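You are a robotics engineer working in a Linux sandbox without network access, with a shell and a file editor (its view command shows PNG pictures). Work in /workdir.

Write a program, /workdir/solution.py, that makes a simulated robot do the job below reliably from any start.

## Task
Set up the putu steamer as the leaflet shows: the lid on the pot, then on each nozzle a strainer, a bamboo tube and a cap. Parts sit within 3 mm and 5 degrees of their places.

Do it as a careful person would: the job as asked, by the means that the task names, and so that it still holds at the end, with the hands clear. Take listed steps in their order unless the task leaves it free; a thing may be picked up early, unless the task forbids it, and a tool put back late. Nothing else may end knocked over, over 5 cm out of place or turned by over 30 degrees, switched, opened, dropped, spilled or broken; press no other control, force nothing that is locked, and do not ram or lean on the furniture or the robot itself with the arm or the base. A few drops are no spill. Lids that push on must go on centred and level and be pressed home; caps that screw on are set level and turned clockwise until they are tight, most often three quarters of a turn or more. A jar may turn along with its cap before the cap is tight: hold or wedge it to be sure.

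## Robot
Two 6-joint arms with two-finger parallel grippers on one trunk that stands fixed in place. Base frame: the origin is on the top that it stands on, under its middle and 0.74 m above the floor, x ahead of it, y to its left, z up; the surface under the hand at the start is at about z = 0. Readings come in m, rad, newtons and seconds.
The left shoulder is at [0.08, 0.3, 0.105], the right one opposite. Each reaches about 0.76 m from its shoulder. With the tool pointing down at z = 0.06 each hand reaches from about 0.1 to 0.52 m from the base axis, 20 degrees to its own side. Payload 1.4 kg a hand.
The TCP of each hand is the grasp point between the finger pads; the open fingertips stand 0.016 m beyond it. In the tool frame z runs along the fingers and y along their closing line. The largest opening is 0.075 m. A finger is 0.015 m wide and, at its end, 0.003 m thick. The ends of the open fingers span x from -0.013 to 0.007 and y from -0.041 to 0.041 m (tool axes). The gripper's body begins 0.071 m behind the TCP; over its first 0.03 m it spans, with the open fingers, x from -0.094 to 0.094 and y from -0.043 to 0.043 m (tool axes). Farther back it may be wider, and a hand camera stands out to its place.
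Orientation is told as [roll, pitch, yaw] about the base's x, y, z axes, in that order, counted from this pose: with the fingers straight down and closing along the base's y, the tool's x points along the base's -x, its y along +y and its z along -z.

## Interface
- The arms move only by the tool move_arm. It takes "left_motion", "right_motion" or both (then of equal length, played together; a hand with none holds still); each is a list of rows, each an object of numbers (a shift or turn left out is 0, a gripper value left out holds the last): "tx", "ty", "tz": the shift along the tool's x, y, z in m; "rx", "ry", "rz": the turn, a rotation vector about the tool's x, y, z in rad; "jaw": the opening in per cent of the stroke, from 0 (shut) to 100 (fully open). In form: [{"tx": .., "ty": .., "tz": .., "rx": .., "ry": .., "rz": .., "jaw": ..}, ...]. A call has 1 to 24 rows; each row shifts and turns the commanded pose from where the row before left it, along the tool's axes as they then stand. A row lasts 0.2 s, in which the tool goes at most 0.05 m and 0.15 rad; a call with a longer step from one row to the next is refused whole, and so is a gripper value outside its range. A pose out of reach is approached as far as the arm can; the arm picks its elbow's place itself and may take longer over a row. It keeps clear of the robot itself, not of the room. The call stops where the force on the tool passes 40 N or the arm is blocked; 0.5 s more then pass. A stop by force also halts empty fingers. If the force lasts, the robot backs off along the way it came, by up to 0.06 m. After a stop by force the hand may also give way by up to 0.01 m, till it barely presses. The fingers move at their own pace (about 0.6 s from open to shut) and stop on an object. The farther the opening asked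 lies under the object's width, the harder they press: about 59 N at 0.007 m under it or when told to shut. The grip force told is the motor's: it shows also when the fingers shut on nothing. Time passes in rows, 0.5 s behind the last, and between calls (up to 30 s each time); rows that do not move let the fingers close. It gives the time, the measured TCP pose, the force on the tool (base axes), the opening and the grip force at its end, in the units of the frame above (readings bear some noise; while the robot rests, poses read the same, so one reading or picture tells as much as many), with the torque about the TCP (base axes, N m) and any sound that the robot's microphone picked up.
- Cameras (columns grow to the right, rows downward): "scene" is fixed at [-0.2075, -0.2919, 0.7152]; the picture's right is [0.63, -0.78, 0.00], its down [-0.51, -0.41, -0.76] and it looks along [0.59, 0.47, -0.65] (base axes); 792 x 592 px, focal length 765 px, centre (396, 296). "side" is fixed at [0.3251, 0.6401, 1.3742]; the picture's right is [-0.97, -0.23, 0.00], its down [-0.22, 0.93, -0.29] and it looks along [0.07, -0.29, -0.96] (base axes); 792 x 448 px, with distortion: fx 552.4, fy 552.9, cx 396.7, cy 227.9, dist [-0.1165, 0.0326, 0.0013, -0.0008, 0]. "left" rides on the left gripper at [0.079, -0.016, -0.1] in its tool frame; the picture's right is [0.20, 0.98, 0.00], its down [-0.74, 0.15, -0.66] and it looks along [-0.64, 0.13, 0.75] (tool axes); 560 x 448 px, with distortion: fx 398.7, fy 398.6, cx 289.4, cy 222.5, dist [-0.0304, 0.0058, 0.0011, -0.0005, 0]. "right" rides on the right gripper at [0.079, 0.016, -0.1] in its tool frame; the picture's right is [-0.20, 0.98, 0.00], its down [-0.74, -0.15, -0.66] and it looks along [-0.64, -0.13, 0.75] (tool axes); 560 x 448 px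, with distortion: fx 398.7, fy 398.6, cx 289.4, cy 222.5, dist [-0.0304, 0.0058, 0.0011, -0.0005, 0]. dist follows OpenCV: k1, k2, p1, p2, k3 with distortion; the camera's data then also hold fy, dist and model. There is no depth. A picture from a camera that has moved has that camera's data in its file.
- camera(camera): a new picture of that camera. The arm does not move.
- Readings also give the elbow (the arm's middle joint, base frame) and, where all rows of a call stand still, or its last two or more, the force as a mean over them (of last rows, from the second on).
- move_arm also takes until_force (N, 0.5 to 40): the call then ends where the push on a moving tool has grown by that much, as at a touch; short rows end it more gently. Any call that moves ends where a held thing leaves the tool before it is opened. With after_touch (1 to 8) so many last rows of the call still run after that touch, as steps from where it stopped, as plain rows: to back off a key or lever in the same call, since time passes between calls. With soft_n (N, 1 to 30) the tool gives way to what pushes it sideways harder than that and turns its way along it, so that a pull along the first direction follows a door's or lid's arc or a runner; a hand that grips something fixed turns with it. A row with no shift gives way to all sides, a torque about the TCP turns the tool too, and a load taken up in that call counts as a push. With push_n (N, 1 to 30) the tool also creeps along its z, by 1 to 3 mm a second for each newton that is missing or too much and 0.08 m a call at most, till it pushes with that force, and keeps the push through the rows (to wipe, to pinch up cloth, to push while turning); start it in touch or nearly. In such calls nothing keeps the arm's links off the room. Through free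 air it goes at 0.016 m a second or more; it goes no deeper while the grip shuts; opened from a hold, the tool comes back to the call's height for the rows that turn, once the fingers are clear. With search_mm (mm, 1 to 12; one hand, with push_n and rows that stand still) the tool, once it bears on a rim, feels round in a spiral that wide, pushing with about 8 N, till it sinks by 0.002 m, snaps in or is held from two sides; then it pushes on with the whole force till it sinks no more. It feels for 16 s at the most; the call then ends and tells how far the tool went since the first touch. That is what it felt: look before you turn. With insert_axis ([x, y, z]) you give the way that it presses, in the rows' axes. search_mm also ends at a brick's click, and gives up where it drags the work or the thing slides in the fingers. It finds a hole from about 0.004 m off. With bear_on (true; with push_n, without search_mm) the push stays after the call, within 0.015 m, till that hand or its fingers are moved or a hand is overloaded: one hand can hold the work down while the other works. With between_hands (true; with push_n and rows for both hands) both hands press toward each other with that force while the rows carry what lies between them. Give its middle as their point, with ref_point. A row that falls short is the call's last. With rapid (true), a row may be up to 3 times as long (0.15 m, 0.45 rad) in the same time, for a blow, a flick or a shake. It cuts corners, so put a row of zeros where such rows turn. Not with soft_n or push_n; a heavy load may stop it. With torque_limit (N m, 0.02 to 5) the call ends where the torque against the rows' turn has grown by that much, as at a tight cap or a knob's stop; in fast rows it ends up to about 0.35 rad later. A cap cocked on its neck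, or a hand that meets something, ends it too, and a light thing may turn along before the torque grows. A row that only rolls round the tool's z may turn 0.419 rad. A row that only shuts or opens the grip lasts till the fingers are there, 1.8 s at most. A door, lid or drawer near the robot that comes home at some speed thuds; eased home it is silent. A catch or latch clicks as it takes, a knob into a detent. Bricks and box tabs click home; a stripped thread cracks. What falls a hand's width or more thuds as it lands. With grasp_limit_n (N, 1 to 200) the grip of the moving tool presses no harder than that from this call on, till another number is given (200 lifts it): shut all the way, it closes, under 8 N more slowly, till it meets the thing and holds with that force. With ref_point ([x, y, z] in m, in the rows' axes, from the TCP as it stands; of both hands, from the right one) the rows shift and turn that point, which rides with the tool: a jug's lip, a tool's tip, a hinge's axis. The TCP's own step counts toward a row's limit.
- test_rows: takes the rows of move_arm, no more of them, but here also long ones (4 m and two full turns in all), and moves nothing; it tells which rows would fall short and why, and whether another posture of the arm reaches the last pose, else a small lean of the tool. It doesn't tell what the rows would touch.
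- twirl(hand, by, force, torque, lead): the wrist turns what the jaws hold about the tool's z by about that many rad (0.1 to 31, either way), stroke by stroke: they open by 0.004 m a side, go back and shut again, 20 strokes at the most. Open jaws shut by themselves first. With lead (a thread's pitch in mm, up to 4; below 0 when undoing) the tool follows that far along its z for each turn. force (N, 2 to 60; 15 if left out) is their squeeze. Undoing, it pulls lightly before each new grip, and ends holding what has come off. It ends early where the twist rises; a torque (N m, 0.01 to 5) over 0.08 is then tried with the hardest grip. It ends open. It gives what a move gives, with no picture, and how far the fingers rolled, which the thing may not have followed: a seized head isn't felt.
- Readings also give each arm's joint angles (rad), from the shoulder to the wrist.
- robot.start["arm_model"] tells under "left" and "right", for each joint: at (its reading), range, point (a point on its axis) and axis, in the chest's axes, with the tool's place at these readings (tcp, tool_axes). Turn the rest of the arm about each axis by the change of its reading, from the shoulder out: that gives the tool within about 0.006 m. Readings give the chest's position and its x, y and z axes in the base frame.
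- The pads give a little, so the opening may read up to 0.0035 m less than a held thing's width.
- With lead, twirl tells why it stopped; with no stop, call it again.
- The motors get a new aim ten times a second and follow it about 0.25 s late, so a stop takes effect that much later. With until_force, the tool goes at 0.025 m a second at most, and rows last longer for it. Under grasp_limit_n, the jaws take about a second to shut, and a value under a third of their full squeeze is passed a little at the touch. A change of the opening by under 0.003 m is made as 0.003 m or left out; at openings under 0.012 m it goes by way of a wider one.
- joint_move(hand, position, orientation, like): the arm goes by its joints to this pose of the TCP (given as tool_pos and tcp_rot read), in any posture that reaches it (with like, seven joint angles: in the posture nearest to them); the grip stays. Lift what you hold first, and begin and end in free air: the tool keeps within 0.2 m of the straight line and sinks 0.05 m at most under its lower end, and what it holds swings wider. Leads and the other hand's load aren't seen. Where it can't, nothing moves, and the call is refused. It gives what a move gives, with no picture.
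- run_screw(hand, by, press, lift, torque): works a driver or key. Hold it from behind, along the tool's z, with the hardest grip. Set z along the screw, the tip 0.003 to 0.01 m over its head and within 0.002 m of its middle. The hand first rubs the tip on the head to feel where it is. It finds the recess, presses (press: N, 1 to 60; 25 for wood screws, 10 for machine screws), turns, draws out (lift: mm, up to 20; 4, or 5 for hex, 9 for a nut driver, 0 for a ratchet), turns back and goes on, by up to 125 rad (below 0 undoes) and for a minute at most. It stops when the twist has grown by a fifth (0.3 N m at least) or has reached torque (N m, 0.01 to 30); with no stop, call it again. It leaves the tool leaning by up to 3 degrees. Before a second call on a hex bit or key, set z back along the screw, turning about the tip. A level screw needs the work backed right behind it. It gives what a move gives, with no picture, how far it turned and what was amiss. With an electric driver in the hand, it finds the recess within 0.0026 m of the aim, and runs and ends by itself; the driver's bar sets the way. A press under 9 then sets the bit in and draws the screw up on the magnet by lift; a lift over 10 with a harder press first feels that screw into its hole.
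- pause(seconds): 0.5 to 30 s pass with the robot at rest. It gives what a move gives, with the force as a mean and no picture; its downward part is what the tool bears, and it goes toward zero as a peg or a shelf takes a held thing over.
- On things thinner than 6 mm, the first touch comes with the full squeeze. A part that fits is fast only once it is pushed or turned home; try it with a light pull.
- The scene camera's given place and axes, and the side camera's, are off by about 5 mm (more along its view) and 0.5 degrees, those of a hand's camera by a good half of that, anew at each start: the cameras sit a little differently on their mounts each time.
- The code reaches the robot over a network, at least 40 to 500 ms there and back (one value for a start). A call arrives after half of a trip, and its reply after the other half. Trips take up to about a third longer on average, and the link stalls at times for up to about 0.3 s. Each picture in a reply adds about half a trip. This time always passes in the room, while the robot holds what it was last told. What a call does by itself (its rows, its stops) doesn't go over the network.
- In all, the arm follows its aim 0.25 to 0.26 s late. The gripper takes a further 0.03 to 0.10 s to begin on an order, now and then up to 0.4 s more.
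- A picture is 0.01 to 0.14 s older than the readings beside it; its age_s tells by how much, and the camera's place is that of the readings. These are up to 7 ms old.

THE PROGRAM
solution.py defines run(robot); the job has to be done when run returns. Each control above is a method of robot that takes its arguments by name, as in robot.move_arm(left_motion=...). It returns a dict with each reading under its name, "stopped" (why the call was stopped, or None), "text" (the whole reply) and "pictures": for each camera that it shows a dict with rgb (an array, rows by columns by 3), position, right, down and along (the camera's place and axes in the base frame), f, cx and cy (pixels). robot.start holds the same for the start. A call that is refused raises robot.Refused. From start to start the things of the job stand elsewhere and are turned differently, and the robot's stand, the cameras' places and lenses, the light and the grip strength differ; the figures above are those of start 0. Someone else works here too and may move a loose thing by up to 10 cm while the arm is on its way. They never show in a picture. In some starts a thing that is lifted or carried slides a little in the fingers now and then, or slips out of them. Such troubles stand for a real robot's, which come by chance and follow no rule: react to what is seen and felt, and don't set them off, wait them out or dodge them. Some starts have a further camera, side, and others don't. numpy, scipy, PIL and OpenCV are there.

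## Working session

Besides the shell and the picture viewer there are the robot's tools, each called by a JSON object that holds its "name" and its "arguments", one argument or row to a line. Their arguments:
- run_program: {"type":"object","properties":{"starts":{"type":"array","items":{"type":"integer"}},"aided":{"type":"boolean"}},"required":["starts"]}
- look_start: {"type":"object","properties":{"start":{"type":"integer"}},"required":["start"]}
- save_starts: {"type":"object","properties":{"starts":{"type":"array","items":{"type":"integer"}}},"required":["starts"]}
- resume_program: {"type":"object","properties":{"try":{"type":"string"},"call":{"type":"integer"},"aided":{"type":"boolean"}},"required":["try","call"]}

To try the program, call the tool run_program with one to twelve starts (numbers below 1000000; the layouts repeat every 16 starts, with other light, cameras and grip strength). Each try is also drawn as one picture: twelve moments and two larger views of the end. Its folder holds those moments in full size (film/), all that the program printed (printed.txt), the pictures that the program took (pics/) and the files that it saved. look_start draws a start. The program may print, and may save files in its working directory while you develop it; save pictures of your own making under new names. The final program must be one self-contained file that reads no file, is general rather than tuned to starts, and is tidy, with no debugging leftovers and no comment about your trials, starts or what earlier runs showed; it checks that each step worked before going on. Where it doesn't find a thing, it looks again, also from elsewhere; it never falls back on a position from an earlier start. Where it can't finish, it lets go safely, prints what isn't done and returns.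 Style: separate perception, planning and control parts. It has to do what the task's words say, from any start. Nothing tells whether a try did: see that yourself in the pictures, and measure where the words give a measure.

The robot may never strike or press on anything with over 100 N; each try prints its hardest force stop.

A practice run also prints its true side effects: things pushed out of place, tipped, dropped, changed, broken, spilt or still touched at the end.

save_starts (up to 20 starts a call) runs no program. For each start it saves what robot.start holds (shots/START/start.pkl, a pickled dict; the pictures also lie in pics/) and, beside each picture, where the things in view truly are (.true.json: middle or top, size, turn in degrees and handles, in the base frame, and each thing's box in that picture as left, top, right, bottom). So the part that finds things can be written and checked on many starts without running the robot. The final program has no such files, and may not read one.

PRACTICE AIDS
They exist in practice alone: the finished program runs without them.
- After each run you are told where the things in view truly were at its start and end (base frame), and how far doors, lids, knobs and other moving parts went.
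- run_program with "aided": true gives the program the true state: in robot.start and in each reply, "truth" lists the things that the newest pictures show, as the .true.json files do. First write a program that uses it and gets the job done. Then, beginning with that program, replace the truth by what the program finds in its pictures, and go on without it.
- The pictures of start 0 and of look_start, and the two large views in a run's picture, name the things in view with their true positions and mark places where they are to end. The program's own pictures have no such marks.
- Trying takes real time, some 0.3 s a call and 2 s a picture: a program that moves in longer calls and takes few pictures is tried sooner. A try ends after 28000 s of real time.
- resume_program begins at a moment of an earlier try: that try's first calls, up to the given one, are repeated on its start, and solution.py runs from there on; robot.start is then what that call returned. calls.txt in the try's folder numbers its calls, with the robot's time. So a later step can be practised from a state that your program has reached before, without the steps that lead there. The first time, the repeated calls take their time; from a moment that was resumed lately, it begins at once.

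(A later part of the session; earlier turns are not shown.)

```bash
cd /workdir/dev; cat src/h_plan.py
```

```text
# ======================================================================================================
# Planning
# ======================================================================================================

TABLE = "table"
TILTS = DEG * np.arange(-45, 56, 5)
HEADINGS = DEG * np.arange(-180, 180, 12)
ROOMY = 18 * MM
CRUISE = 0.095
RAKE = 45 * MM
AWKWARD, HANDY = 2.3, 2.9  # in terms of the worth of a grip, which is 3.4 at best
WALL = Solid(np.array(list(itertools.product((-1.5, 1.5), (0.12, 1), (-1, 2)))))


Plan = collections.namedtuple("Plan", "hand thing grip target")


def grip_pose(heading, tilt):
    """The tool's pose when the ends of its pads close about the z axis and reach down to the origin."""
    on_axis = -3 + 8 * np.clip(tilt / (45 * DEG), -1, 1)
    above_lowest = np.maximum((7 - on_axis) * np.sin(tilt), (-13 - on_axis) * np.sin(tilt))
    pad_end = MM * np.stack(np.broadcast_arrays(on_axis, 0, 16), axis=-1)
    return raised(pose(rotation=tool_rotation(heading, tilt)) @ pose(-pad_end), MM * above_lowest)


def upright_tilt(grip):
    """The tool's tilt at which a thing that it holds in this way stands upright."""
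    return np.arctan2(-grip[..., 2, 0], -grip[..., 2, 2])


def backed_off(tool, handle):
    """The pose from which the open hand comes down on a part, and to which it leaves again."""
    way = [0, 0, 1] - tool[..., :3, 2]
    return shifted(tool, way / np.maximum(way[..., 2:], 1) * (handle.rise + 20 * MM))


def wide_opening(handle):
    return min(handle.width + 24 * MM, FULL_OPENING)


def narrow_opening(handle):
    return handle.width + 12 * MM


class Trouble(Exception):
    """A step can't be done, or didn't go as planned."""


class Seat:
    """Where a part belongs: a pose on the thing that carries it.

    depth: how far the part sinks from where it could first touch; around: what else it comes close to.
    """

    headings = HEADINGS

    def __init__(self, base, offset, depth, around=(), nozzle=None):
        self.base, self.offset, self.depth, self.nozzle = base, pose(offset), depth, nozzle
        self.near = [base, *around]

    def frame(self):
        return self.base.frame() @ self.offset

    @property
    def place(self):
        return self.frame()[:3, 3]

    def tools(self, part, grips, headings):
        """The tool's poses that put a part, held in these ways, on the seat."""
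        return self.frame() @ standing([0, 0, 0], headings) @ grips

    def miss(self, thing):
        """The level shift from the seat to a thing, the thing's height above it, and its lean."""
        local = inverse(self.frame()) @ thing.frame()
        return self.frame()[:3, :2] @ local[:2, 3], local[2, 3], lean_of(local)

    def bears(self, thing):
        """Whether a thing sits in the seat."""
        aside, height, lean = self.miss(thing)
        if thing.part is LID:
            return np.linalg.norm(aside) < 15 * MM and abs(height) < 2.5 * MM and lean < 1.2 * DEG
        return np.linalg.norm(aside) < 3.5 * MM and abs(height) < 2.7 * MM and lean < 4 * DEG


class Spot:
    """A free place on the table, and the lean with which a part is to be put there."""

    near, depth = (TABLE,), 0.0

    def __init__(self, place, lean, headings=HEADINGS):
        self.place, self.lean, self.headings = place, lean, headings

    def tools(self, part, grips, headings):
        """The tool's poses that rest a part, held in these ways, on the spot or bring it as low as the fingers go."""
        first, second = (wrapped(upright_tilt(grips) + lean) for lean in (self.lean, -self.lean))
        turned = tool_rotation(headings, np.where(np.abs(first - 5 * DEG) < np.abs(second - 5 * DEG), first, second))
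        tools = part.resting(self.place, turned @ inverse(grips)[..., :3, :3]) @ grips
        return raised(tools, np.maximum(2 * MM - carry(tools, FINGER_CORNERS[:4])[..., 2].min(axis=-1), 0))


class Planner:
    """Finds grips, viewpoints and ways for one arm that keep clear of all that is known."""

    def __init__(self, world, arm):
        self.world, self.arm = world, arm
        self.chance = np.random.default_rng(0)
        self.whim = 0.0  # how far the choice of a grip may stray from the best, after setbacks
        self.failures = []  # the places at which this arm has failed since the job last got on

    def shuns(self, place):
        return sum(flat_distance(place, failure) < 15 * MM for failure in self.failures) >= 2

    def obstacles(self):
        """For each obstacle: its key, its shape, the pose of the room in its frame, and the margin to keep."""
        world = self.world
        found = [(thing, thing.part, inverse(thing.frame()), (3 if thing.confirmed else 20) * MM)
                 for thing in world.things if thing.carrier is not self.arm]
        found += [(arm, arm.beads(arm.parked), np.eye(4), 25 * MM) for arm in world.arms.values() if arm is not self.arm]
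        if world.leaflet is not None:
            found += [(shape, shape, inverse(world.leaflet), 12 * MM) for shape in (LEAFLET, WALL)]
        return found + [(None, Beads(STAND_BEADS), np.eye(4), 8 * MM)]

    def clearance(self, joints, opening, near=(), load=None, without=None):
        """The room to spare at each of many postures. The fingers may come close to the things in `near`, and
        a load (its part and its poses in the tool's frame) may touch them."""
        centres, radii = self.arm.outline(joints, opening)
        index = np.arange(len(radii))
        fingers, hand = index < 2 * len(FINGER_BEADS), index < 2 * len(FINGER_BEADS) + len(self.arm.model.hand_beads)
        trunk = ~hand & (index < hand.sum() + 7)
        own = np.linalg.norm(centres[:, hand, None] - centres[:, None, trunk], axis=-1) - radii[trunk]
        least = (own.min(axis=-1) - radii[hand]).min(axis=-1) - MM * np.maximum(8 + 10 * np.abs(joints[:, 0]), 14)
        carried = np.zeros(len(radii), bool)
        if load:
            spheres = load[0].beads()
            extra = carry(self.arm.tool(joints) @ load[1], spheres[:, :3])
            own = np.linalg.norm(extra[:, :, None] - centres[:, None, trunk], axis=-1) - radii[trunk]
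            least = np.minimum(least, (own.min(axis=-1) - spheres[:, 3]).min(axis=-1) - 5 * MM)
            centres, radii = np.concatenate([centres, extra], axis=1), np.r_[radii, spheres[:, 3]]
            fingers, trunk = np.pad(fingers, (0, len(spheres))), np.pad(trunk, (0, len(spheres)))
            carried = np.pad(carried, (0, len(spheres)), constant_values=True)
        centres, radii, fingers, carried = centres[:, ~trunk], radii[~trunk], fingers[~trunk], carried[~trunk]
        gaps = [(TABLE, centres[..., 2] - radii, 2 * MM)]
        gaps += [(key, shape.distance(carry(frame, centres)) - radii, margin)
                 for key, shape, frame, margin in self.obstacles() if key is not without or key is None]
        for key, gap, margin in gaps:
            spare = gap - margin
            if key in near:
                spare = np.where(carried | fingers & (gap > -0.5 * MM), np.inf, spare)
            least = np.minimum(least, spare.min(axis=-1))
        return least

    def worth(self, tools, opening, **options):
        """How good each of many rows of tool poses is for the arm: negative where it can't or mustn't take them."""
        joints = self.arm.solve(tools)
        leeway = self.arm.model.leeway(joints).min(axis=-1)
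        scores = np.full(len(tools), -1.0)
        good = leeway > 0.03
        if good.any():
            if options.get("load"):
                part, grips = options["load"]
                options["load"] = part, np.repeat(np.broadcast_to(grips, (len(tools), 4, 4))[good], tools.shape[1], axis=0)
            room = self.clearance(joints[good].reshape(-1, 6), opening, **options).reshape(good.sum(), -1).min(axis=1)
            turned = np.abs(joints[good, 0, 4] - np.pi / 2) + 0.5 * np.abs(joints[good, 0, 5])
            scores[good] = np.where(room < 0, -1, 0.5 + np.sqrt(np.clip(room / ROOMY, 0, 1))
                                    + np.sqrt(np.minimum(leeway[good] / 0.35, 1)) - 0.15 * turned)
        return scores

    def placings(self, thing, handle, target, grips, headings):
        """Tool poses that put a thing, held in these ways, on a seat or a spot, and their worth."""
        tools = target.tools(thing.part, grips, headings)
        options = dict(near=target.near, without=thing)
        going = self.worth(np.stack([tools, raised(tools, target.depth + 15 * MM)], axis=1), handle.width,
                           load=(thing.part, inverse(grips)), **options)
        leaving = self.worth(np.stack([tools, backed_off(tools, handle)], axis=1), narrow_opening(handle), **options)
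        return tools, np.minimum(going, leaving)

    def pickings(self, thing, grips):
        """The worth of taking a thing from where it is in these ways; the camera should keep it in sight."""
        tools = thing.frame() @ grips
        start = backed_off(tools, thing.handle)
        way = np.stack([tools, blend(tools, start, 0.5), start, raised(tools, 25 * MM)], axis=1)
        near = [TABLE] + [other for other in self.world.things
                          if other.part.distance(carry(inverse(other.frame()), thing.position)) < 12 * MM]
        scores = self.worth(way, wide_opening(thing.handle), near=near)
        scores[self.worth(raised(start, 35 * MM)[:, None], wide_opening(thing.handle)) < 0] = -1
        top = thing.position + [0, 0, 2 * thing.part.depth(thing.frame())]
        for poses, gain in ((start, 0.6), (tools, 0.3)):
            lenses, blocked = (poses @ self.arm.lens())[:, :3, 3], np.zeros(len(grips), bool)
            for shape, frame in self.world.bodies(near):
                blocked |= shape.hides(carry(inverse(frame), lenses), carry(inverse(frame), top), 8 * MM)
            scores += gain * (~blocked & (scores > 0))
        return scores

    @staticmethod
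    def grips(thing):
        """The ways to hold a thing, as poses of the tool in its frame; the closing line crosses the thing's axis."""
        headings, tilts = (values.ravel() for values in np.meshgrid(HEADINGS, TILTS))
        if not thing.fallen:
            return raised(grip_pose(headings, tilts), thing.handle.height)
        frame = thing.frame()
        square = np.abs(np.sin(headings) * np.sin(lean_of(frame))) < 0.1
        ends = carry(frame, [0, 0, thing.handle.height])
        ends[2] = max(ends[2] - 10 * MM, thing.position[2] + 2.5 * MM)
        return inverse(frame) @ shifted(grip_pose(headings[square] + bearing(frame[:3, 2]), tilts[square]), ends)

    def grip(self, thing, targets):
        """The best grip for taking a thing and putting it on the first target that allows one: its worth, the
        grip and the target; or None."""
        grips = self.grips(thing)
        if any(isinstance(target, Seat) for target in targets) and not self.whim:
            grips = grips[upright_tilt(grips) < thing.part.steepest]
        taking = self.pickings(thing, grips)
        grips, taking = grips[taking > 0], taking[taking > 0]
        if not len(grips) or self.shuns(thing.position):
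            return None
        taking += self.whim * self.chance.random(len(grips)) - 0.8 * np.arccos(-(thing.frame() @ grips)[:, 2, 2].clip(-1, 1))
        _, examples, kind = np.unique(np.rint(upright_tilt(grips) / (5 * DEG)), return_index=True, return_inverse=True)
        for target in [target for target in targets if not self.shuns(target.place)]:
            headings = np.tile(target.headings, len(examples))
            held = np.repeat(grips[examples], len(target.headings), axis=0)
            putting = self.placings(thing, thing.handle, target, held, headings)[1].reshape(len(examples), -1).max(axis=1)
            if putting.max() > 0:
                scores = np.where(putting[kind] > 0, taking + putting[kind], -np.inf)
                return scores.max(), grips[scores.argmax()], target
        return None

    def ease(self, thing):
        """How well a standing thing could be taken once the steamer is built up, in a grip that suits its top."""
        grips = self.grips(thing)
        with self.world.built_up(thing):
            return self.pickings(thing, grips[np.abs(upright_tilt(grips) - 30 * DEG) < 7 * DEG]).max()

    def room_for(self, thing, places):
        """The gap that a thing would leave to all others at these places on the table."""
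        shapes = self.world.bodies([thing]) + [(Beads(STAND_BEADS), np.eye(4))]
        gaps = [shape.distance(carry(inverse(frame), places * [1, 1, 0] + [0, 0, 0.01])) for shape, frame in shapes]
        return np.min(gaps, axis=0) - thing.part.radius

    def free_places(self, thing, toward):
        """Free places for a thing, the nearest to a point first. They lie among the places where things have
        stood, and so on the table top."""
        hull = ConvexHull(np.array(self.world.footprints)[:, :2], qhull_options="QJ").equations
        places = SEARCH_GRID[(SEARCH_GRID[:, :2] @ hull[:, :2].T + hull[:, 2]).max(axis=1) < 0] * [1, 1, 0]
        room = self.room_for(thing, places)
        order = np.argsort(np.linalg.norm(places - toward, axis=1) - 3 * np.minimum(room, 0.06))
        return places[order[room[order] > 15 * MM]]

    def handiness(self, thing, places):
        """How well a thing could be taken at some places: with room around it, and not too far from an arm."""
        reach = np.min([np.linalg.norm((places - arm.model.origin)[..., :2], axis=-1)
                        for arm in self.world.arms.values()], axis=0)
        return np.minimum(self.room_for(thing, places), 0.06) - np.maximum(np.abs(reach - 0.35) - 0.2, 0)

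    def raking(self, thing):
        """Four poses in which the shut fingers come down beside a thing and move it to a handier place; or None."""
        hooks, frame = thing.part.hooks, thing.frame()
        if abs(np.sin(lean_of(frame))) > 0.3 or self.shuns(thing.position):
            return None
        hook, heading, tilt, sway, roll = (values.ravel() for values in np.meshgrid(
            np.arange(len(hooks)), DEG * np.arange(0, 360, 10), DEG * np.arange(-54, 55, 6),
            DEG * np.arange(-50, 51, 25), [-np.pi / 2, np.pi / 2]))
        behind = carry(standing([0, 0, 0], heading), [1, 0, 0])
        rotations = turn(sway[:, None] * behind) @ tool_rotation(heading, tilt) @ turn_about(2, roll)
        rims = carry(standing(thing.position, yaw_of(frame)), hooks[:, [0, 1, 3]])
        tools = pose(rims[hook] + (hooks[hook, 2:3] + 7 * MM) * behind, rotations) @ pose(MM * np.array([3, 0, -16]))
        goals, drawn = thing.position - RAKE * behind, shifted(tools, -RAKE * behind)
        gains = (self.handiness(thing, goals) - self.handiness(thing, thing.position)) / RAKE
        useful = (gains > 0.3) & (self.room_for(thing, goals) > 5 * MM) & (rotations[:, 2, 2] < -0.55)
        ways = np.stack([raised(tools, 20 * MM), tools, drawn, raised(drawn, 30 * MM)], axis=1)[useful]
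        scores = np.minimum(self.worth(ways[:, :2], 0.0, near=[TABLE, thing]),
                            self.worth(ways[:, 2:], 0.0, near=[TABLE], without=thing))
        if scores.max(initial=-1) < 0:
            return None
        merits = scores + (gains - 2 * np.abs(tilt) - 2 * np.abs(sway))[useful]
        return ways[np.argmax(np.where(scores > 0, merits, -np.inf))]

    def retreat(self):
        """A pose a little above the tool's and towards the arm's foot, and aside if the leaflet is close."""
        arm, tool, leaflet = self.arm, self.arm.tool(), self.world.leaflet
        headings = bearing(arm.model.origin - tool[:3, 3]) + DEG * np.array([0, -30, 30])
        ends = shifted(tool, carry(standing([0, 0, 0], headings), [0.07, 0, 0.04]))
        if leaflet is None:
            return ends[0]
        centres, radii = arm.outline(arm.solve(blend(tool, ends, 0.5)), arm.opening)
        room = (LEAFLET.distance(carry(inverse(leaflet), centres)) - radii).min(axis=1)
        return ends[np.minimum(room, ROOMY).argmax()]

    def viewpoint(self, targets, weights):
        """The posture, well above the table, from which the hand's camera best sees some points, and how well
        it sees each of them."""
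        arm, count = self.arm, 4000
        swing, out = self.chance.uniform(-1.5, 1.5, count), self.chance.uniform(0.15, 0.6, count)
        places = np.c_[out * np.cos(swing), out * np.sin(swing), self.chance.uniform(0.02, 0.22, count)]
        joints = arm.solve(pose(arm.model.origin + places, tool_rotation(swing + self.chance.normal(0, 0.6, count),
                                                                         self.chance.uniform(-0.1, 0.8, count))))
        joints = joints[arm.model.leeway(joints) > 0.1]
        cameras = arm.tool(joints) @ arm.lens()
        seen = carry(inverse(cameras), targets)
        distance = np.linalg.norm(seen, axis=-1)
        slant = np.abs(seen[..., :2]) / np.maximum(seen[..., 2:], 1e-3) / [0.62, 0.48]
        steepness = (cameras[:, None, 2, 3] - targets[:, 2]) / distance
        quality = (np.clip(4 * (1 - slant.max(axis=-1)), 0, 1) * np.clip(4 * (steepness - 0.3), 0, 1)
                   * np.clip((0.6 - distance) / 0.3, 0, 1))
        effort = 1 - 0.04 * np.abs(joints - arm.joints).sum(axis=1)
        best = np.argsort(-quality @ weights * effort)[:400]
        best = best[(self.clearance(joints[best], arm.opening) > ROOMY)
                    & (self.headroom(joints[best], arm.opening) > CRUISE + 10 * MM)][:30]
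        scores = []
        for index in best:
            covers = [(shape, arm.tool(joints[index])) for shape in arm.model.fingers(arm.opening) + [PALM]]
            for shape, frame in covers + self.world.bodies():
                points, eye = carry(inverse(frame), targets), carry(inverse(frame), cameras[index, :3, 3])
                quality[index] *= ~shape.hides(points, eye, 5 * MM) | (shape.distance(points) < 6 * MM)
            scores.append(quality[index] @ weights * effort[index])
        if max(scores, default=0) <= 0:
            raise Trouble(f"the {arm.side} hand finds no place to look from")
        return joints[best[np.argmax(scores)]], quality[best[np.argmax(scores)]]

    def headroom(self, joints, opening, load=None):
        """How high the hand and its load are above the table at each of many postures."""
        centres, radii = self.arm.outline(joints, opening)
        least = (centres[..., 2] - radii)[:, :2 * len(FINGER_BEADS) + len(self.arm.model.hand_beads)].min(axis=1)
        return np.minimum(least, (self.arm.tool(joints) @ load[1])[:, 2, 3]) if load else least

    def route(self, goal, opening):
        """Postures from the present one to a goal between which the joints can move evenly, and whether the
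        way is roomy. The hand climbs over the work and keeps its distance, as far as there is such a way."""
        held = self.world.held(self.arm)
        load = held and (held.part, held.local())
        ends = np.array([self.arm.joints, goal])
        rooms, heights = self.clearance(ends, opening, load=load), self.headroom(ends, opening, load)
        tips = self.arm.tool(ends)[:, :3, 3]

        def clear(joints, climb, widening):
            away = self.arm.tool(joints)[:, None, :3, 3] - tips
            floor = heights - 5 * MM + climb * np.maximum(np.linalg.norm(away[..., :2], axis=-1) - 0.04, 0)
            wanted = np.minimum(rooms, widening * ROOMY) - 3 * MM + 0.2 * widening * np.linalg.norm(away, axis=-1)
            return ((self.headroom(joints, opening, load) >= np.minimum(floor.min(axis=1), CRUISE))
                    & (self.clearance(joints, opening, load=load) >= np.minimum(wanted.min(axis=1), widening * ROOMY)))

        for demands in ((1.0, 1.0), (1.0, 1.0), (0.0, 1.0), (0.0, 0.25), (0.0, 0.25)):
            postures = shortest_way(np.vstack([ends, self.waypoints(*ends)]), lambda joints: clear(joints, *demands))
            if postures is not None:
                return postures, demands[1] == 1
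        raise Trouble(f"the {self.arm.side} arm finds no clear way")

    def waypoints(self, start, goal):
        """Postures above, around and between two others."""
        found, count = [], 50
        for posture in (start, (start + goal) / 2, goal):
            tool = self.arm.tool(posture)
            rises = self.chance.uniform(0.01, 0.2, (count, 1))
            shifts = rises * ([0, 0, 1] + self.chance.normal(size=(count, 3)) * 0.4)
            turns = 4 * rises * self.chance.random((count, 1)) * -tool[:3, 1] * self.chance.integers(2, size=(count, 1))
            found += [self.arm.solve(pose(tool[:3, 3] + shifts, turn(turns) @ tool[:3, :3])),
                      self.arm.solve(raised(tool, rises[:6, 0])), posture + self.chance.normal(size=(count, 6)) * 2.5 * rises]
        joints = np.vstack(found)
        joints = joints[self.arm.model.leeway(joints) > 0.05]
        return joints[self.arm.tool(joints)[:, 2, 2] < -0.15]


def shortest_way(nodes, clear):
    """A way from the first of some postures to the second by way of others, or None; `clear` tests postures."""
    @functools.cache
    def passable(first, last):
        return clear(np.linspace(nodes[first], nodes[last], 3 + int(np.abs(nodes[last] - nodes[first]).max() / 0.03))).all()

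    if passable(0, 1):
        return nodes[:2]
    nodes = nodes[clear(nodes) | (np.arange(len(nodes)) < 2)]
    lengths = cdist(*[nodes * [1.5, 1.5, 1.2, 0.7, 0.6, 0.4]] * 2)
    costs = 0.05 + lengths + 0.5 * lengths ** 2
    for _ in range(200):
        totals, onward = dijkstra(costs, indices=1, return_predecessors=True)
        if np.isinf(totals[0]):
            break
        way = [0]
        while way[-1] != 1:
            way.append(onward[way[-1]])
        blocked = [pair for pair in zip(way, way[1:]) if not passable(*pair)]
        if not blocked:
            short = [0]
            while short[-1] != 1:
                short.append(next(node for node in way[::-1] if passable(short[-1], node)))
            return nodes[short]
        for first, last in blocked:
            costs[first, last] = costs[last, first] = 0
    return None
```

```bash
cd /workdir/dev; cat src/j_job.py
```

```text
# ======================================================================================================
# The job
# ======================================================================================================

REST = np.array([0, -0.55, 1.8, 1.4, np.pi / 2, 0])
STEP_LIMIT = 45
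SETBACK_LIMIT = 10


class Job:
    """Works through the leaflet's steps, going by what is seen to be in place."""

    def __init__(self, robot):
        self.robot = robot
        self.world = World(robot.start)
        self.sight = Sight(robot, self.world)
        self.hands = [Hand(robot, self.world, arm) for arm in self.world.arms.values()]
        self.hand = self.hands[0]
        self.views = {hand: 0 for hand in self.hands}

    # --- the order of work ---

    def do(self):
        """Does the job as far as it can be done, and leaves the hands empty and clear."""
        self.begin()
        setbacks, most = 0, 0
        for _ in range(STEP_LIMIT):
            try:
                if self.step():
                    return
            except Trouble as trouble:
                print("Setback:", trouble)
                setbacks += 1
                self.recover()
            placed = sum(bool(thing.seat) for thing in self.world.things)
            if placed > most:
                setbacks, most = 0, placed
                self.forget_failures()
            if setbacks >= SETBACK_LIMIT:
                break
            for hand in self.hands:
                hand.planner.whim = 0.3 * max(setbacks - 1, 0)
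        with contextlib.suppress(Trouble):
            self.rest()

    def step(self):
        """Does the next thing that is needed. Tells whether the job is done."""
        self.survey()
        self.audit()
        part, seats = self.next_step()
        if part:
            self.fill(part, seats)
            return False
        self.inspect()
        self.rest()
        self.sight.look_round()
        return not self.next_step()[0]

    def forget_failures(self):
        for hand in self.hands:
            hand.planner.failures.clear()

    @contextlib.contextmanager
    def trying_at(self, place):
        """Notes it if the hand at work fails at a place."""
        try:
            yield
        except Trouble:
            self.hand.planner.failures.append(place)
            raise

    def undone(self):
        """The parts that aren't in their places."""
        lacking = {part: part.count - sum(bool(thing.seat) for thing in self.world.of(part))
                   for part in (LID, STRAINER, TUBE, CAP)}
        return [f"{count} of {part.count} {part.name}s" if part.count > 1 else f"the {part.name}"
                for part, count in lacking.items() if count]

    def placed(self, part, nozzle=None):
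        return next((thing for thing in self.world.of(part) if thing.seat and thing.seat.nozzle == nozzle), None)

    def next_step(self):
        """The kind of part that comes next, and the seats that still lack one."""
        pots, lid = self.world.of(POT), self.placed(LID)
        if not lid:
            return LID, [Seat(pot, [0, 0, 67 * MM], 8 * MM) for pot in pots[:1]]
        for part in (STRAINER, TUBE, CAP):
            seats = []
            for nozzle, (x, y) in enumerate(MM * NOZZLES):
                if self.placed(part, nozzle):
                    continue
                if part is STRAINER:
                    seats.append(Seat(lid, [x, y, 23 * MM], 8 * MM, [lid.carrier], nozzle))
                elif part is TUBE:
                    seats.append(Seat(lid, [x, y, 11 * MM], 25 * MM, [lid.carrier, self.placed(STRAINER, nozzle)], nozzle))
                else:
                    seats.append(Seat(self.placed(TUBE, nozzle), [0, 0, 72 * MM], 8 * MM, [], nozzle))
            if seats:
                return part, seats
        return None, []

    def fill(self, part, seats):
        """Puts one part on one of some seats, or else brings one a step closer to that."""
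        self.sight.look_round()
        things = [thing for thing in self.world.loose(part) if thing.confirmed]
        if not things or not seats:
            raise Trouble(f"no {part.name} is found" if seats else "the pot isn't found")
        strays = [thing for thing in things if thing.position[2] > 0.05]
        awkward = self.awkward_things() if part in (TUBE, CAP) else []
        for choice in (strays, [thing for thing in awkward if thing.part is part], awkward, things):
            plan = self.onward_plan([thing for thing in choice if thing.part is part], seats) or self.relay_plan(choice, seats)
            if plan:
                return self.carry_out(plan)
        for thing, hand in itertools.product(things, self.hands):
            if hand.planner.raking(thing) is not None:
                self.switch_to(hand)
                with self.trying_at(thing.position):
                    return self.rake(thing)
        self.forget_failures()
        raise Trouble(f"no {part.name} can be reached")

    # --- choosing a hand, a thing, a grip and a target ---

    @property
    def main_hand(self):
        """The left hand, unless the right one is a good deal nearer to the pot."""
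        return self.hands[any(pot.position[1] < -0.12 for pot in self.world.of(POT))]

    def awkward_things(self):
        """The tubes and caps that the growing steamer would make hard to get at."""
        return [thing for thing in self.world.loose(TUBE) + self.world.loose(CAP)
                if thing.confirmed and not thing.fallen and self.main_hand.planner.ease(thing) < AWKWARD]

    def direct_plan(self, things, targets):
        """A plan for one of some things and the first target that allows one; the main hand comes first."""
        for hand in sorted(self.hands, key=lambda hand: hand is not self.main_hand):
            found = [(hand.planner.grip(thing, targets), thing) for thing in things]
            found = [(targets.index(entry[2]), -entry[0], Plan(hand, thing, *entry[1:])) for entry, thing in found if entry]
            if found:
                return min(found, key=lambda entry: entry[:2])[2]
        return None

    def onward_plan(self, things, seats):
        """A plan that seats a thing, the far seats first, or else turns a fallen one towards upright."""
        origin = self.main_hand.arm.model.origin
        plan = self.direct_plan([thing for thing in things if not thing.fallen],
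                                sorted(seats, key=lambda seat: -flat_distance(seat.place, origin)))
        for thing in things:
            if thing.fallen and not plan:
                leans = [max(lean_of(thing.frame()) - turn * DEG, 0) for turn in (92, 78)]
                leans += [np.pi - lean for lean in leans if thing.part is TUBE]
                places = self.handy_places(thing)
                plan = self.direct_plan([thing], [Spot(place, lean) for lean in leans for place in places])
        return plan

    def handy_places(self, thing):
        """Free places on the table at a good distance from the nearer arm, on the side of a thing."""
        origin = min((hand.arm.model.origin for hand in self.hands), key=lambda at: flat_distance(at, thing.position))
        toward = (origin + 0.3 * unit((thing.position - origin) * [1, 1, 0])) * [1, 1, 0]
        return self.hand.planner.free_places(thing, toward)[:60:6]

    def relay_plan(self, things, seats):
        """A plan that moves a thing to a place on the table from which it is easier to go on with it."""
        for thing in things:
            plan = self.turning_plan(thing, seats) if thing.fallen else self.shifting_plan(thing, seats)
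            if plan:
                return plan
        return None

    def shifting_plan(self, thing, seats):
        """A plan that moves a standing thing to where the main hand gets at it well."""
        planner, spots, due = self.main_hand.planner, [], thing.part is self.next_step()[0]
        for place in planner.free_places(thing, (thing.position + seats[0].place) / 2)[:180:3]:
            with thing.imagined(standing(place)):
                if (len(spots) < 8 and (thing.part is LID or planner.ease(thing) > HANDY)
                        and (not due or planner.grip(thing, seats))):
                    spots.append(Spot(place, 0.0))
        return self.direct_plan([thing], spots)

    def turning_plan(self, thing, seats):
        """A plan that lays a fallen thing down again in such a way that it can then be turned upright."""
        for place in self.handy_places(thing):
            spot = Spot(place, lean_of(thing.frame()))
            plan = self.direct_plan([thing], [spot])
            if not plan:
                continue
            tools, worth = plan.hand.planner.placings(thing, thing.handle, spot, plan.grip, HEADINGS)
            for index in np.argsort(-worth)[:min((worth > 0).sum(), 9):3]:
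                with thing.imagined(tools[index] @ inverse(plan.grip)):
                    if self.onward_plan([thing], seats):
                        spot.headings = HEADINGS[index] + DEG * np.array([0, -5, 5])
                        return plan
        return None

    # --- looking ---

    def begin(self):
        """Takes in the first pictures, and draws both hands back from the work."""
        for name in [*self.world.fixed, *self.world.arms]:
            self.sight.look(name, self.robot.start)
        for hand in self.hands:
            arm = hand.arm
            with contextlib.suppress(Trouble):
                hand.move(hand.straight(hand.planner.retreat()), 0.6)
                self.sight.look(arm.side)
                hand.travel(REST)
                self.sight.look(arm.side)
            arm.parked = arm.joints
        self.sight.look_round()

    def survey(self):
        """Looks from place to place until all parts are found and the arm's errors are known."""
        world, sight, hand = self.world, self.sight, self.hand
        interest = {}
        for _ in range(8):
            things = [thing for thing in world.things if not thing.carrier or thing.part is LID]
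            unsure = [not thing.carrier and (not thing.confirmed or thing.misses > 0) for thing in things]
            missing = any(len(world.of(part)) < part.count for part in PARTS)
            if not any(unsure) and not missing and self.views[hand] >= 3:
                return
            targets = np.vstack([SEARCH_GRID] + [carry(thing.frame(), [0, 0, thing.part.patch[1]]) for thing in things])
            weights = [(1.0 if doubt else 0.15) * interest.get(thing, 1) for thing, doubt in zip(things, unsure)]
            posture, quality = hand.planner.viewpoint(
                targets, np.r_[5 * missing * sight.promise / sight.promise.sum(), weights])
            sight.promise *= 1 - 0.7 * quality[:len(SEARCH_GRID)]
            for thing, share in zip(things, quality[len(SEARCH_GRID):]):
                interest[thing] = interest.get(thing, 1) * (1 - 0.7 * share)
            hand.travel(posture, FULL_OPENING)
            sight.look(hand.arm.side)
            self.views[hand] += 1
            if self.views[hand] == 3:
                sight.leaflet_merit = 0.0
            if missing:
                sight.look_round()
        sight.upset |= missing

    def inspect(self):
        """Looks at the finished steamer from close by."""
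        hand = self.hand
        with contextlib.suppress(Trouble):
            tops = np.array([carry(thing.frame(), thing.part.middle) for thing in self.world.of(CAP) + self.world.of(TUBE)])
            hand.travel(hand.planner.viewpoint(tops, np.ones(len(tops)))[0], FULL_OPENING)
            self.sight.look(hand.arm.side)
        self.audit()

    def audit(self):
        """Counts as placed what is seen to sit in its seat, and no longer what is seen to have left it."""
        for thing in list(self.world.things):
            if thing.seat and not self.world.bears(thing):
                if thing.misses > 5 and thing.part is not LID:
                    self.sight.lose_fallen(thing)
                elif not thing.seat.bears(thing):
                    thing.seat = None
                    thing.put(thing.frame(), spreads(2, 2, 2, 2))
        part, seats = self.next_step()
        for seat in seats:
            for thing in [thing for thing in self.world.loose(part) if thing.confirmed and seat.bears(thing)][:1]:
                self.assign(thing, seat)
                self.fix(thing, seat)

    def check(self, thing):
        """Looks with the hand's camera; a thing has to be where it was, unless it is hidden. Tells which it is."""
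        verdict = self.sight.look(self.hand.arm.side).get(thing)
        if verdict not in ("seen", "hidden") or thing not in self.world.things:
            raise Trouble(f"the {thing.part.name} isn't where it was")
        return verdict == "seen"

    def watch(self, thing):
        """Looks how a thing lies in the fingers, where it may have slid."""
        thing.loosen(1, 0.5, 1, 1)
        seen = self.check(thing)
        if thing.part is LID or not seen:
            self.sight.look_round()

    @staticmethod
    def assign(thing, seat):
        """Expects a thing at a seat."""
        frame = seat.frame() @ standing([0, 0, 0], yaw_of(inverse(seat.frame()) @ thing.frame()))
        thing.put(frame, spreads(3, 0.01 if thing.part.round else 5, 2.5, 3), seat.base)

    @staticmethod
    def fix(thing, seat):
        """Counts a thing as placed."""
        thing.level(seat.offset[2, 3])
        thing.seat, thing.misses = seat, 0

    # --- handling ---

    def rest(self):
        self.hand.travel(REST)
        self.hand.arm.parked = self.hand.arm.joints

    def switch_to(self, hand):
        if hand is not self.hand:
            self.rest()
            self.hand = hand
            self.survey()

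    def carry_out(self, plan):
        self.switch_to(plan.hand)
        with self.trying_at(plan.thing.position):
            self.take(plan.thing, plan.grip)
        with self.trying_at(plan.target.place):
            (self.put if isinstance(plan.target, Seat) else self.lay)(plan.thing, plan.target)

    def take(self, thing, grip):
        """Takes a thing and lifts it clear."""
        hand, arm, part, handle = self.hand, self.hand.arm, thing.part, thing.handle
        hand.travel(arm.solve(backed_off(thing.frame() @ grip, handle)), wide_opening(handle))
        if not self.check(thing):
            self.sight.look_round()
        if thing not in self.world.things or hand.planner.pickings(thing, grip[None])[0] < 0:
            raise Trouble(f"the planned grip on the {part.name} doesn't fit any more")
        hand.settle(backed_off(thing.frame() @ grip, handle), 3 * MM)
        hand.move(hand.straight(raised(thing.frame() @ grip, 3 * MM)), 0.3, until_force=12)
        self.check(thing)
        if hand.settle(thing.frame() @ grip, 1.2 * MM) > 6 * MM:
            raise Trouble(f"the fingers don't get round the {part.name}")
        hand.handle, hand.taken_from = handle, thing.position * [1, 1, 0]
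        hand.set_opening(0, grasp_limit_n=200 if part is LID else 30)
        if not hand.grips():
            thing.misses += 1
            raise Trouble(f"the fingers haven't closed on the {part.name}")
        lifted = hand.straight(raised(arm.tool(), (45 if thing.position[2] > 0.05 else 25) * MM))
        thing.put(thing.frame(), spreads(1, 1, 1.5, 0.7), arm)
        arm.load = part.mass
        hand.move([arm.joints, *lifted], 0.25)
        self.watch(thing)

    def bring(self, thing, target, headroom=15 * MM):
        """Carries the thing in the hand over a target. Returns how the tool's pose there follows from a height."""
        hand = self.hand
        worth = hand.planner.placings(thing, hand.handle, target, inverse(thing.local()), target.headings)[1]
        if worth.max() < 0:
            raise Trouble(f"the {thing.part.name} can't be put down there as it lies in the fingers")

        def above(height):
            return raised(target.tools(thing.part, inverse(thing.local()), target.headings[worth.argmax()]), height)

        hand.travel(hand.arm.solve(above(target.depth + headroom)))
        return above

    def put(self, thing, seat):
        """Seats the thing in the hand, lets go and checks the result."""
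        hand, arm, part = self.hand, self.hand.arm, thing.part

        def check_seat():
            if seat.base not in self.world.things or seat.base.misses > 2:
                raise Trouble(f"the {seat.base.part.name} isn't where it was")

        def miss():
            self.watch(thing)
            check_seat()
            return seat.miss(thing)

        check_seat()
        above = self.bring(thing, seat, (20 if part is LID else 15) * MM)
        miss()
        # A heavy part drifts outwards as its weight comes off the soft arm.
        aim = 2.7 * MM * part.mass * unit((arm.model.origin - thing.position) * [1, 1, 0])
        for reach in MM * np.array([4, 6, 8, 10] if part is LID else [3, 4, 5]):
            for _ in range(4):
                hand.settle(shifted(above(seat.depth + 4 * MM), aim))
                aside, _, lean = miss()
                if np.linalg.norm(aside - aim) < 1.2 * MM and lean < 1.2 * DEG:
                    break
            hand.move(hand.straight(shifted(above(-3 * MM), aim)), 0.12)
            aside, height, _ = miss()
            if height > 2.3 * MM:
                hand.wiggle(shifted(above(-3 * MM), -np.clip(1.5 * aside, -reach, reach)), reach)
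                height = miss()[1]
            if height <= 2.3 * MM:
                return self.release(thing, seat)
            aim = np.clip(aim - 0.5 * aside, -2 * MM, 2 * MM)
            hand.move(hand.straight(raised(arm.tool(), 10 * MM)), 0.2)
        raise Trouble(f"the {part.name} doesn't go into its seat")

    def let_go(self):
        """Opens the fingers, after the arm has stopped bearing what they hold."""
        hand, arm = self.hand, self.hand.arm
        heavy, arm.load = arm.load > 0.2, 0.0
        if heavy:
            hand.play([arm.joints], 0.2)
        hand.set_opening(narrow_opening(hand.handle))

    def release(self, thing, seat):
        """Lets go of a thing on its seat, backs off and checks how it sits."""
        hand = self.hand
        self.let_go()
        self.assign(thing, seat)
        hand.move(hand.straight(backed_off(hand.arm.tool(), hand.handle)), 0.3)
        self.check(thing)
        if not seat.bears(thing):
            raise Trouble(f"the {thing.part.name} doesn't sit right")
        self.fix(thing, seat)

    def lay(self, thing, spot):
        """Puts the thing in the hand on the table, and looks how it has come to rest."""
        hand = self.hand
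        above = self.bring(thing, spot)
        thing.loosen(1, 0.5, 1, 1)
        self.sight.look(hand.arm.side)
        hand.settle(above(5 * MM), 2 * MM)
        hand.move(hand.straight(above(-2 * MM)), 0.12)
        self.let_go()
        if thing.part is STRAINER and abs(lean_of(thing.frame()) - STRAINER.falls[0]) < 10 * DEG:
            # It stays on its edge, and a new sighting from above wouldn't tell its faces apart.
            thing.put(thing.frame(), spreads(4, 4, 3, 2))
        else:
            self.sight.lose(thing)
        hand.move(hand.straight(backed_off(hand.arm.tool(), hand.handle)), 0.3)
        self.sight.look(hand.arm.side)
        self.sight.look_round()

    def rake(self, thing):
        """Moves a thing that no grip reaches a little way, with the tips of the shut fingers."""
        hand = self.hand
        for _ in range(2):
            way = hand.planner.raking(thing)
            if way is None:
                raise Trouble(f"the {thing.part.name} can't be reached")
            hand.travel(hand.arm.solve(way[0]), 0.0)
            self.check(thing)
        press = (8 + 20 * thing.part.mass) * MM
        hand.settle(way[0], 1.5 * MM)
        hand.move(hand.straight(raised(way[1], -press)), 0.15)
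        hand.move(hand.straight(raised(way[2], -press)), 0.12)
        self.sight.lose(thing)
        hand.move(hand.straight(way[3]), 0.3)
        self.sight.look_round()

    def set_down(self, thing):
        """Puts the thing in the hand back on the table, as near as can be to where it was, and upright if it can be."""
        hand, planner = self.hand, self.hand.planner
        if not self.world.of(POT):
            # The pot may now stand anywhere, so it is looked for before the hand comes down.
            with contextlib.suppress(Trouble):
                self.bring(thing, Spot(hand.taken_from, 0.0), CRUISE)
            self.sight.look_round()
        places = [hand.taken_from, *planner.free_places(thing, hand.taken_from)[:90:2]]
        leans = [0.0, lean_of(thing.frame()), *DEG * np.arange(10, 100, 10)]
        for least, lean, place in itertools.product((1.2, 0), leans, places):
            spot = Spot(place, lean)
            if planner.placings(thing, hand.handle, spot, inverse(thing.local()), HEADINGS)[1].max() > least:
                return self.lay(thing, spot)
        raise Trouble(f"there is no place to set the {thing.part.name} down")

    def recover(self):
        """Brings the hand back to free air, empty."""
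        hand, arm = self.hand, self.hand.arm
        thing = self.world.held(arm)

        def holding():
            return thing and thing is self.world.held(arm) and hand.grips()

        for _ in range(3):
            if holding():
                with contextlib.suppress(Trouble):
                    hand.move(hand.straight(raised(arm.tool(), 15 * MM)), 0.2)
                with contextlib.suppress(Trouble):
                    return self.set_down(thing)
        if holding():
            with contextlib.suppress(Trouble):
                way = hand.straight(raised(arm.tool(), -thing.position[2]))
                hand.play([arm.joints, *way[arm.model.leeway(way) > 0]], 0.2, until_force=5)
        with contextlib.suppress(Trouble):
            if thing and thing is self.world.held(arm):
                self.sight.lose_fallen(thing)
                self.let_go()
                self.suspect_seats(thing)
            for other in self.world.things:
                if other.carrier and not other.seat:
                    other.put(other.frame(), spreads(3, 3, 3, 3))
            if arm.tool()[2, 3] < 0.21:
                hand.play(hand.straight(backed_off(arm.tool(), TUBE.handle)), 0.3)
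        self.sight.look(arm.side)
        self.sight.look_round()

    def suspect_seats(self, fallen):
        """A thing that fell close to a free seat may have landed there."""
        part, seats = self.next_step()
        for seat in seats:
            if part is fallen.part and flat_distance(seat.place, fallen.position) < part.radius + 20 * MM:
                frame = standing(seat.place + [0, 0, 3 * MM], yaw_of(fallen.frame()))
                self.world.things.append(Thing(part, self.world.belief, frame, spreads(6, 0.01 if part.round else 10, 5, 5)))


def run(robot):
    job = Job(robot)
    job.do()
    undone = job.undone()
    print("Not in place: " + ", ".join(undone) + "." if undone else "The steamer is set up.")
```

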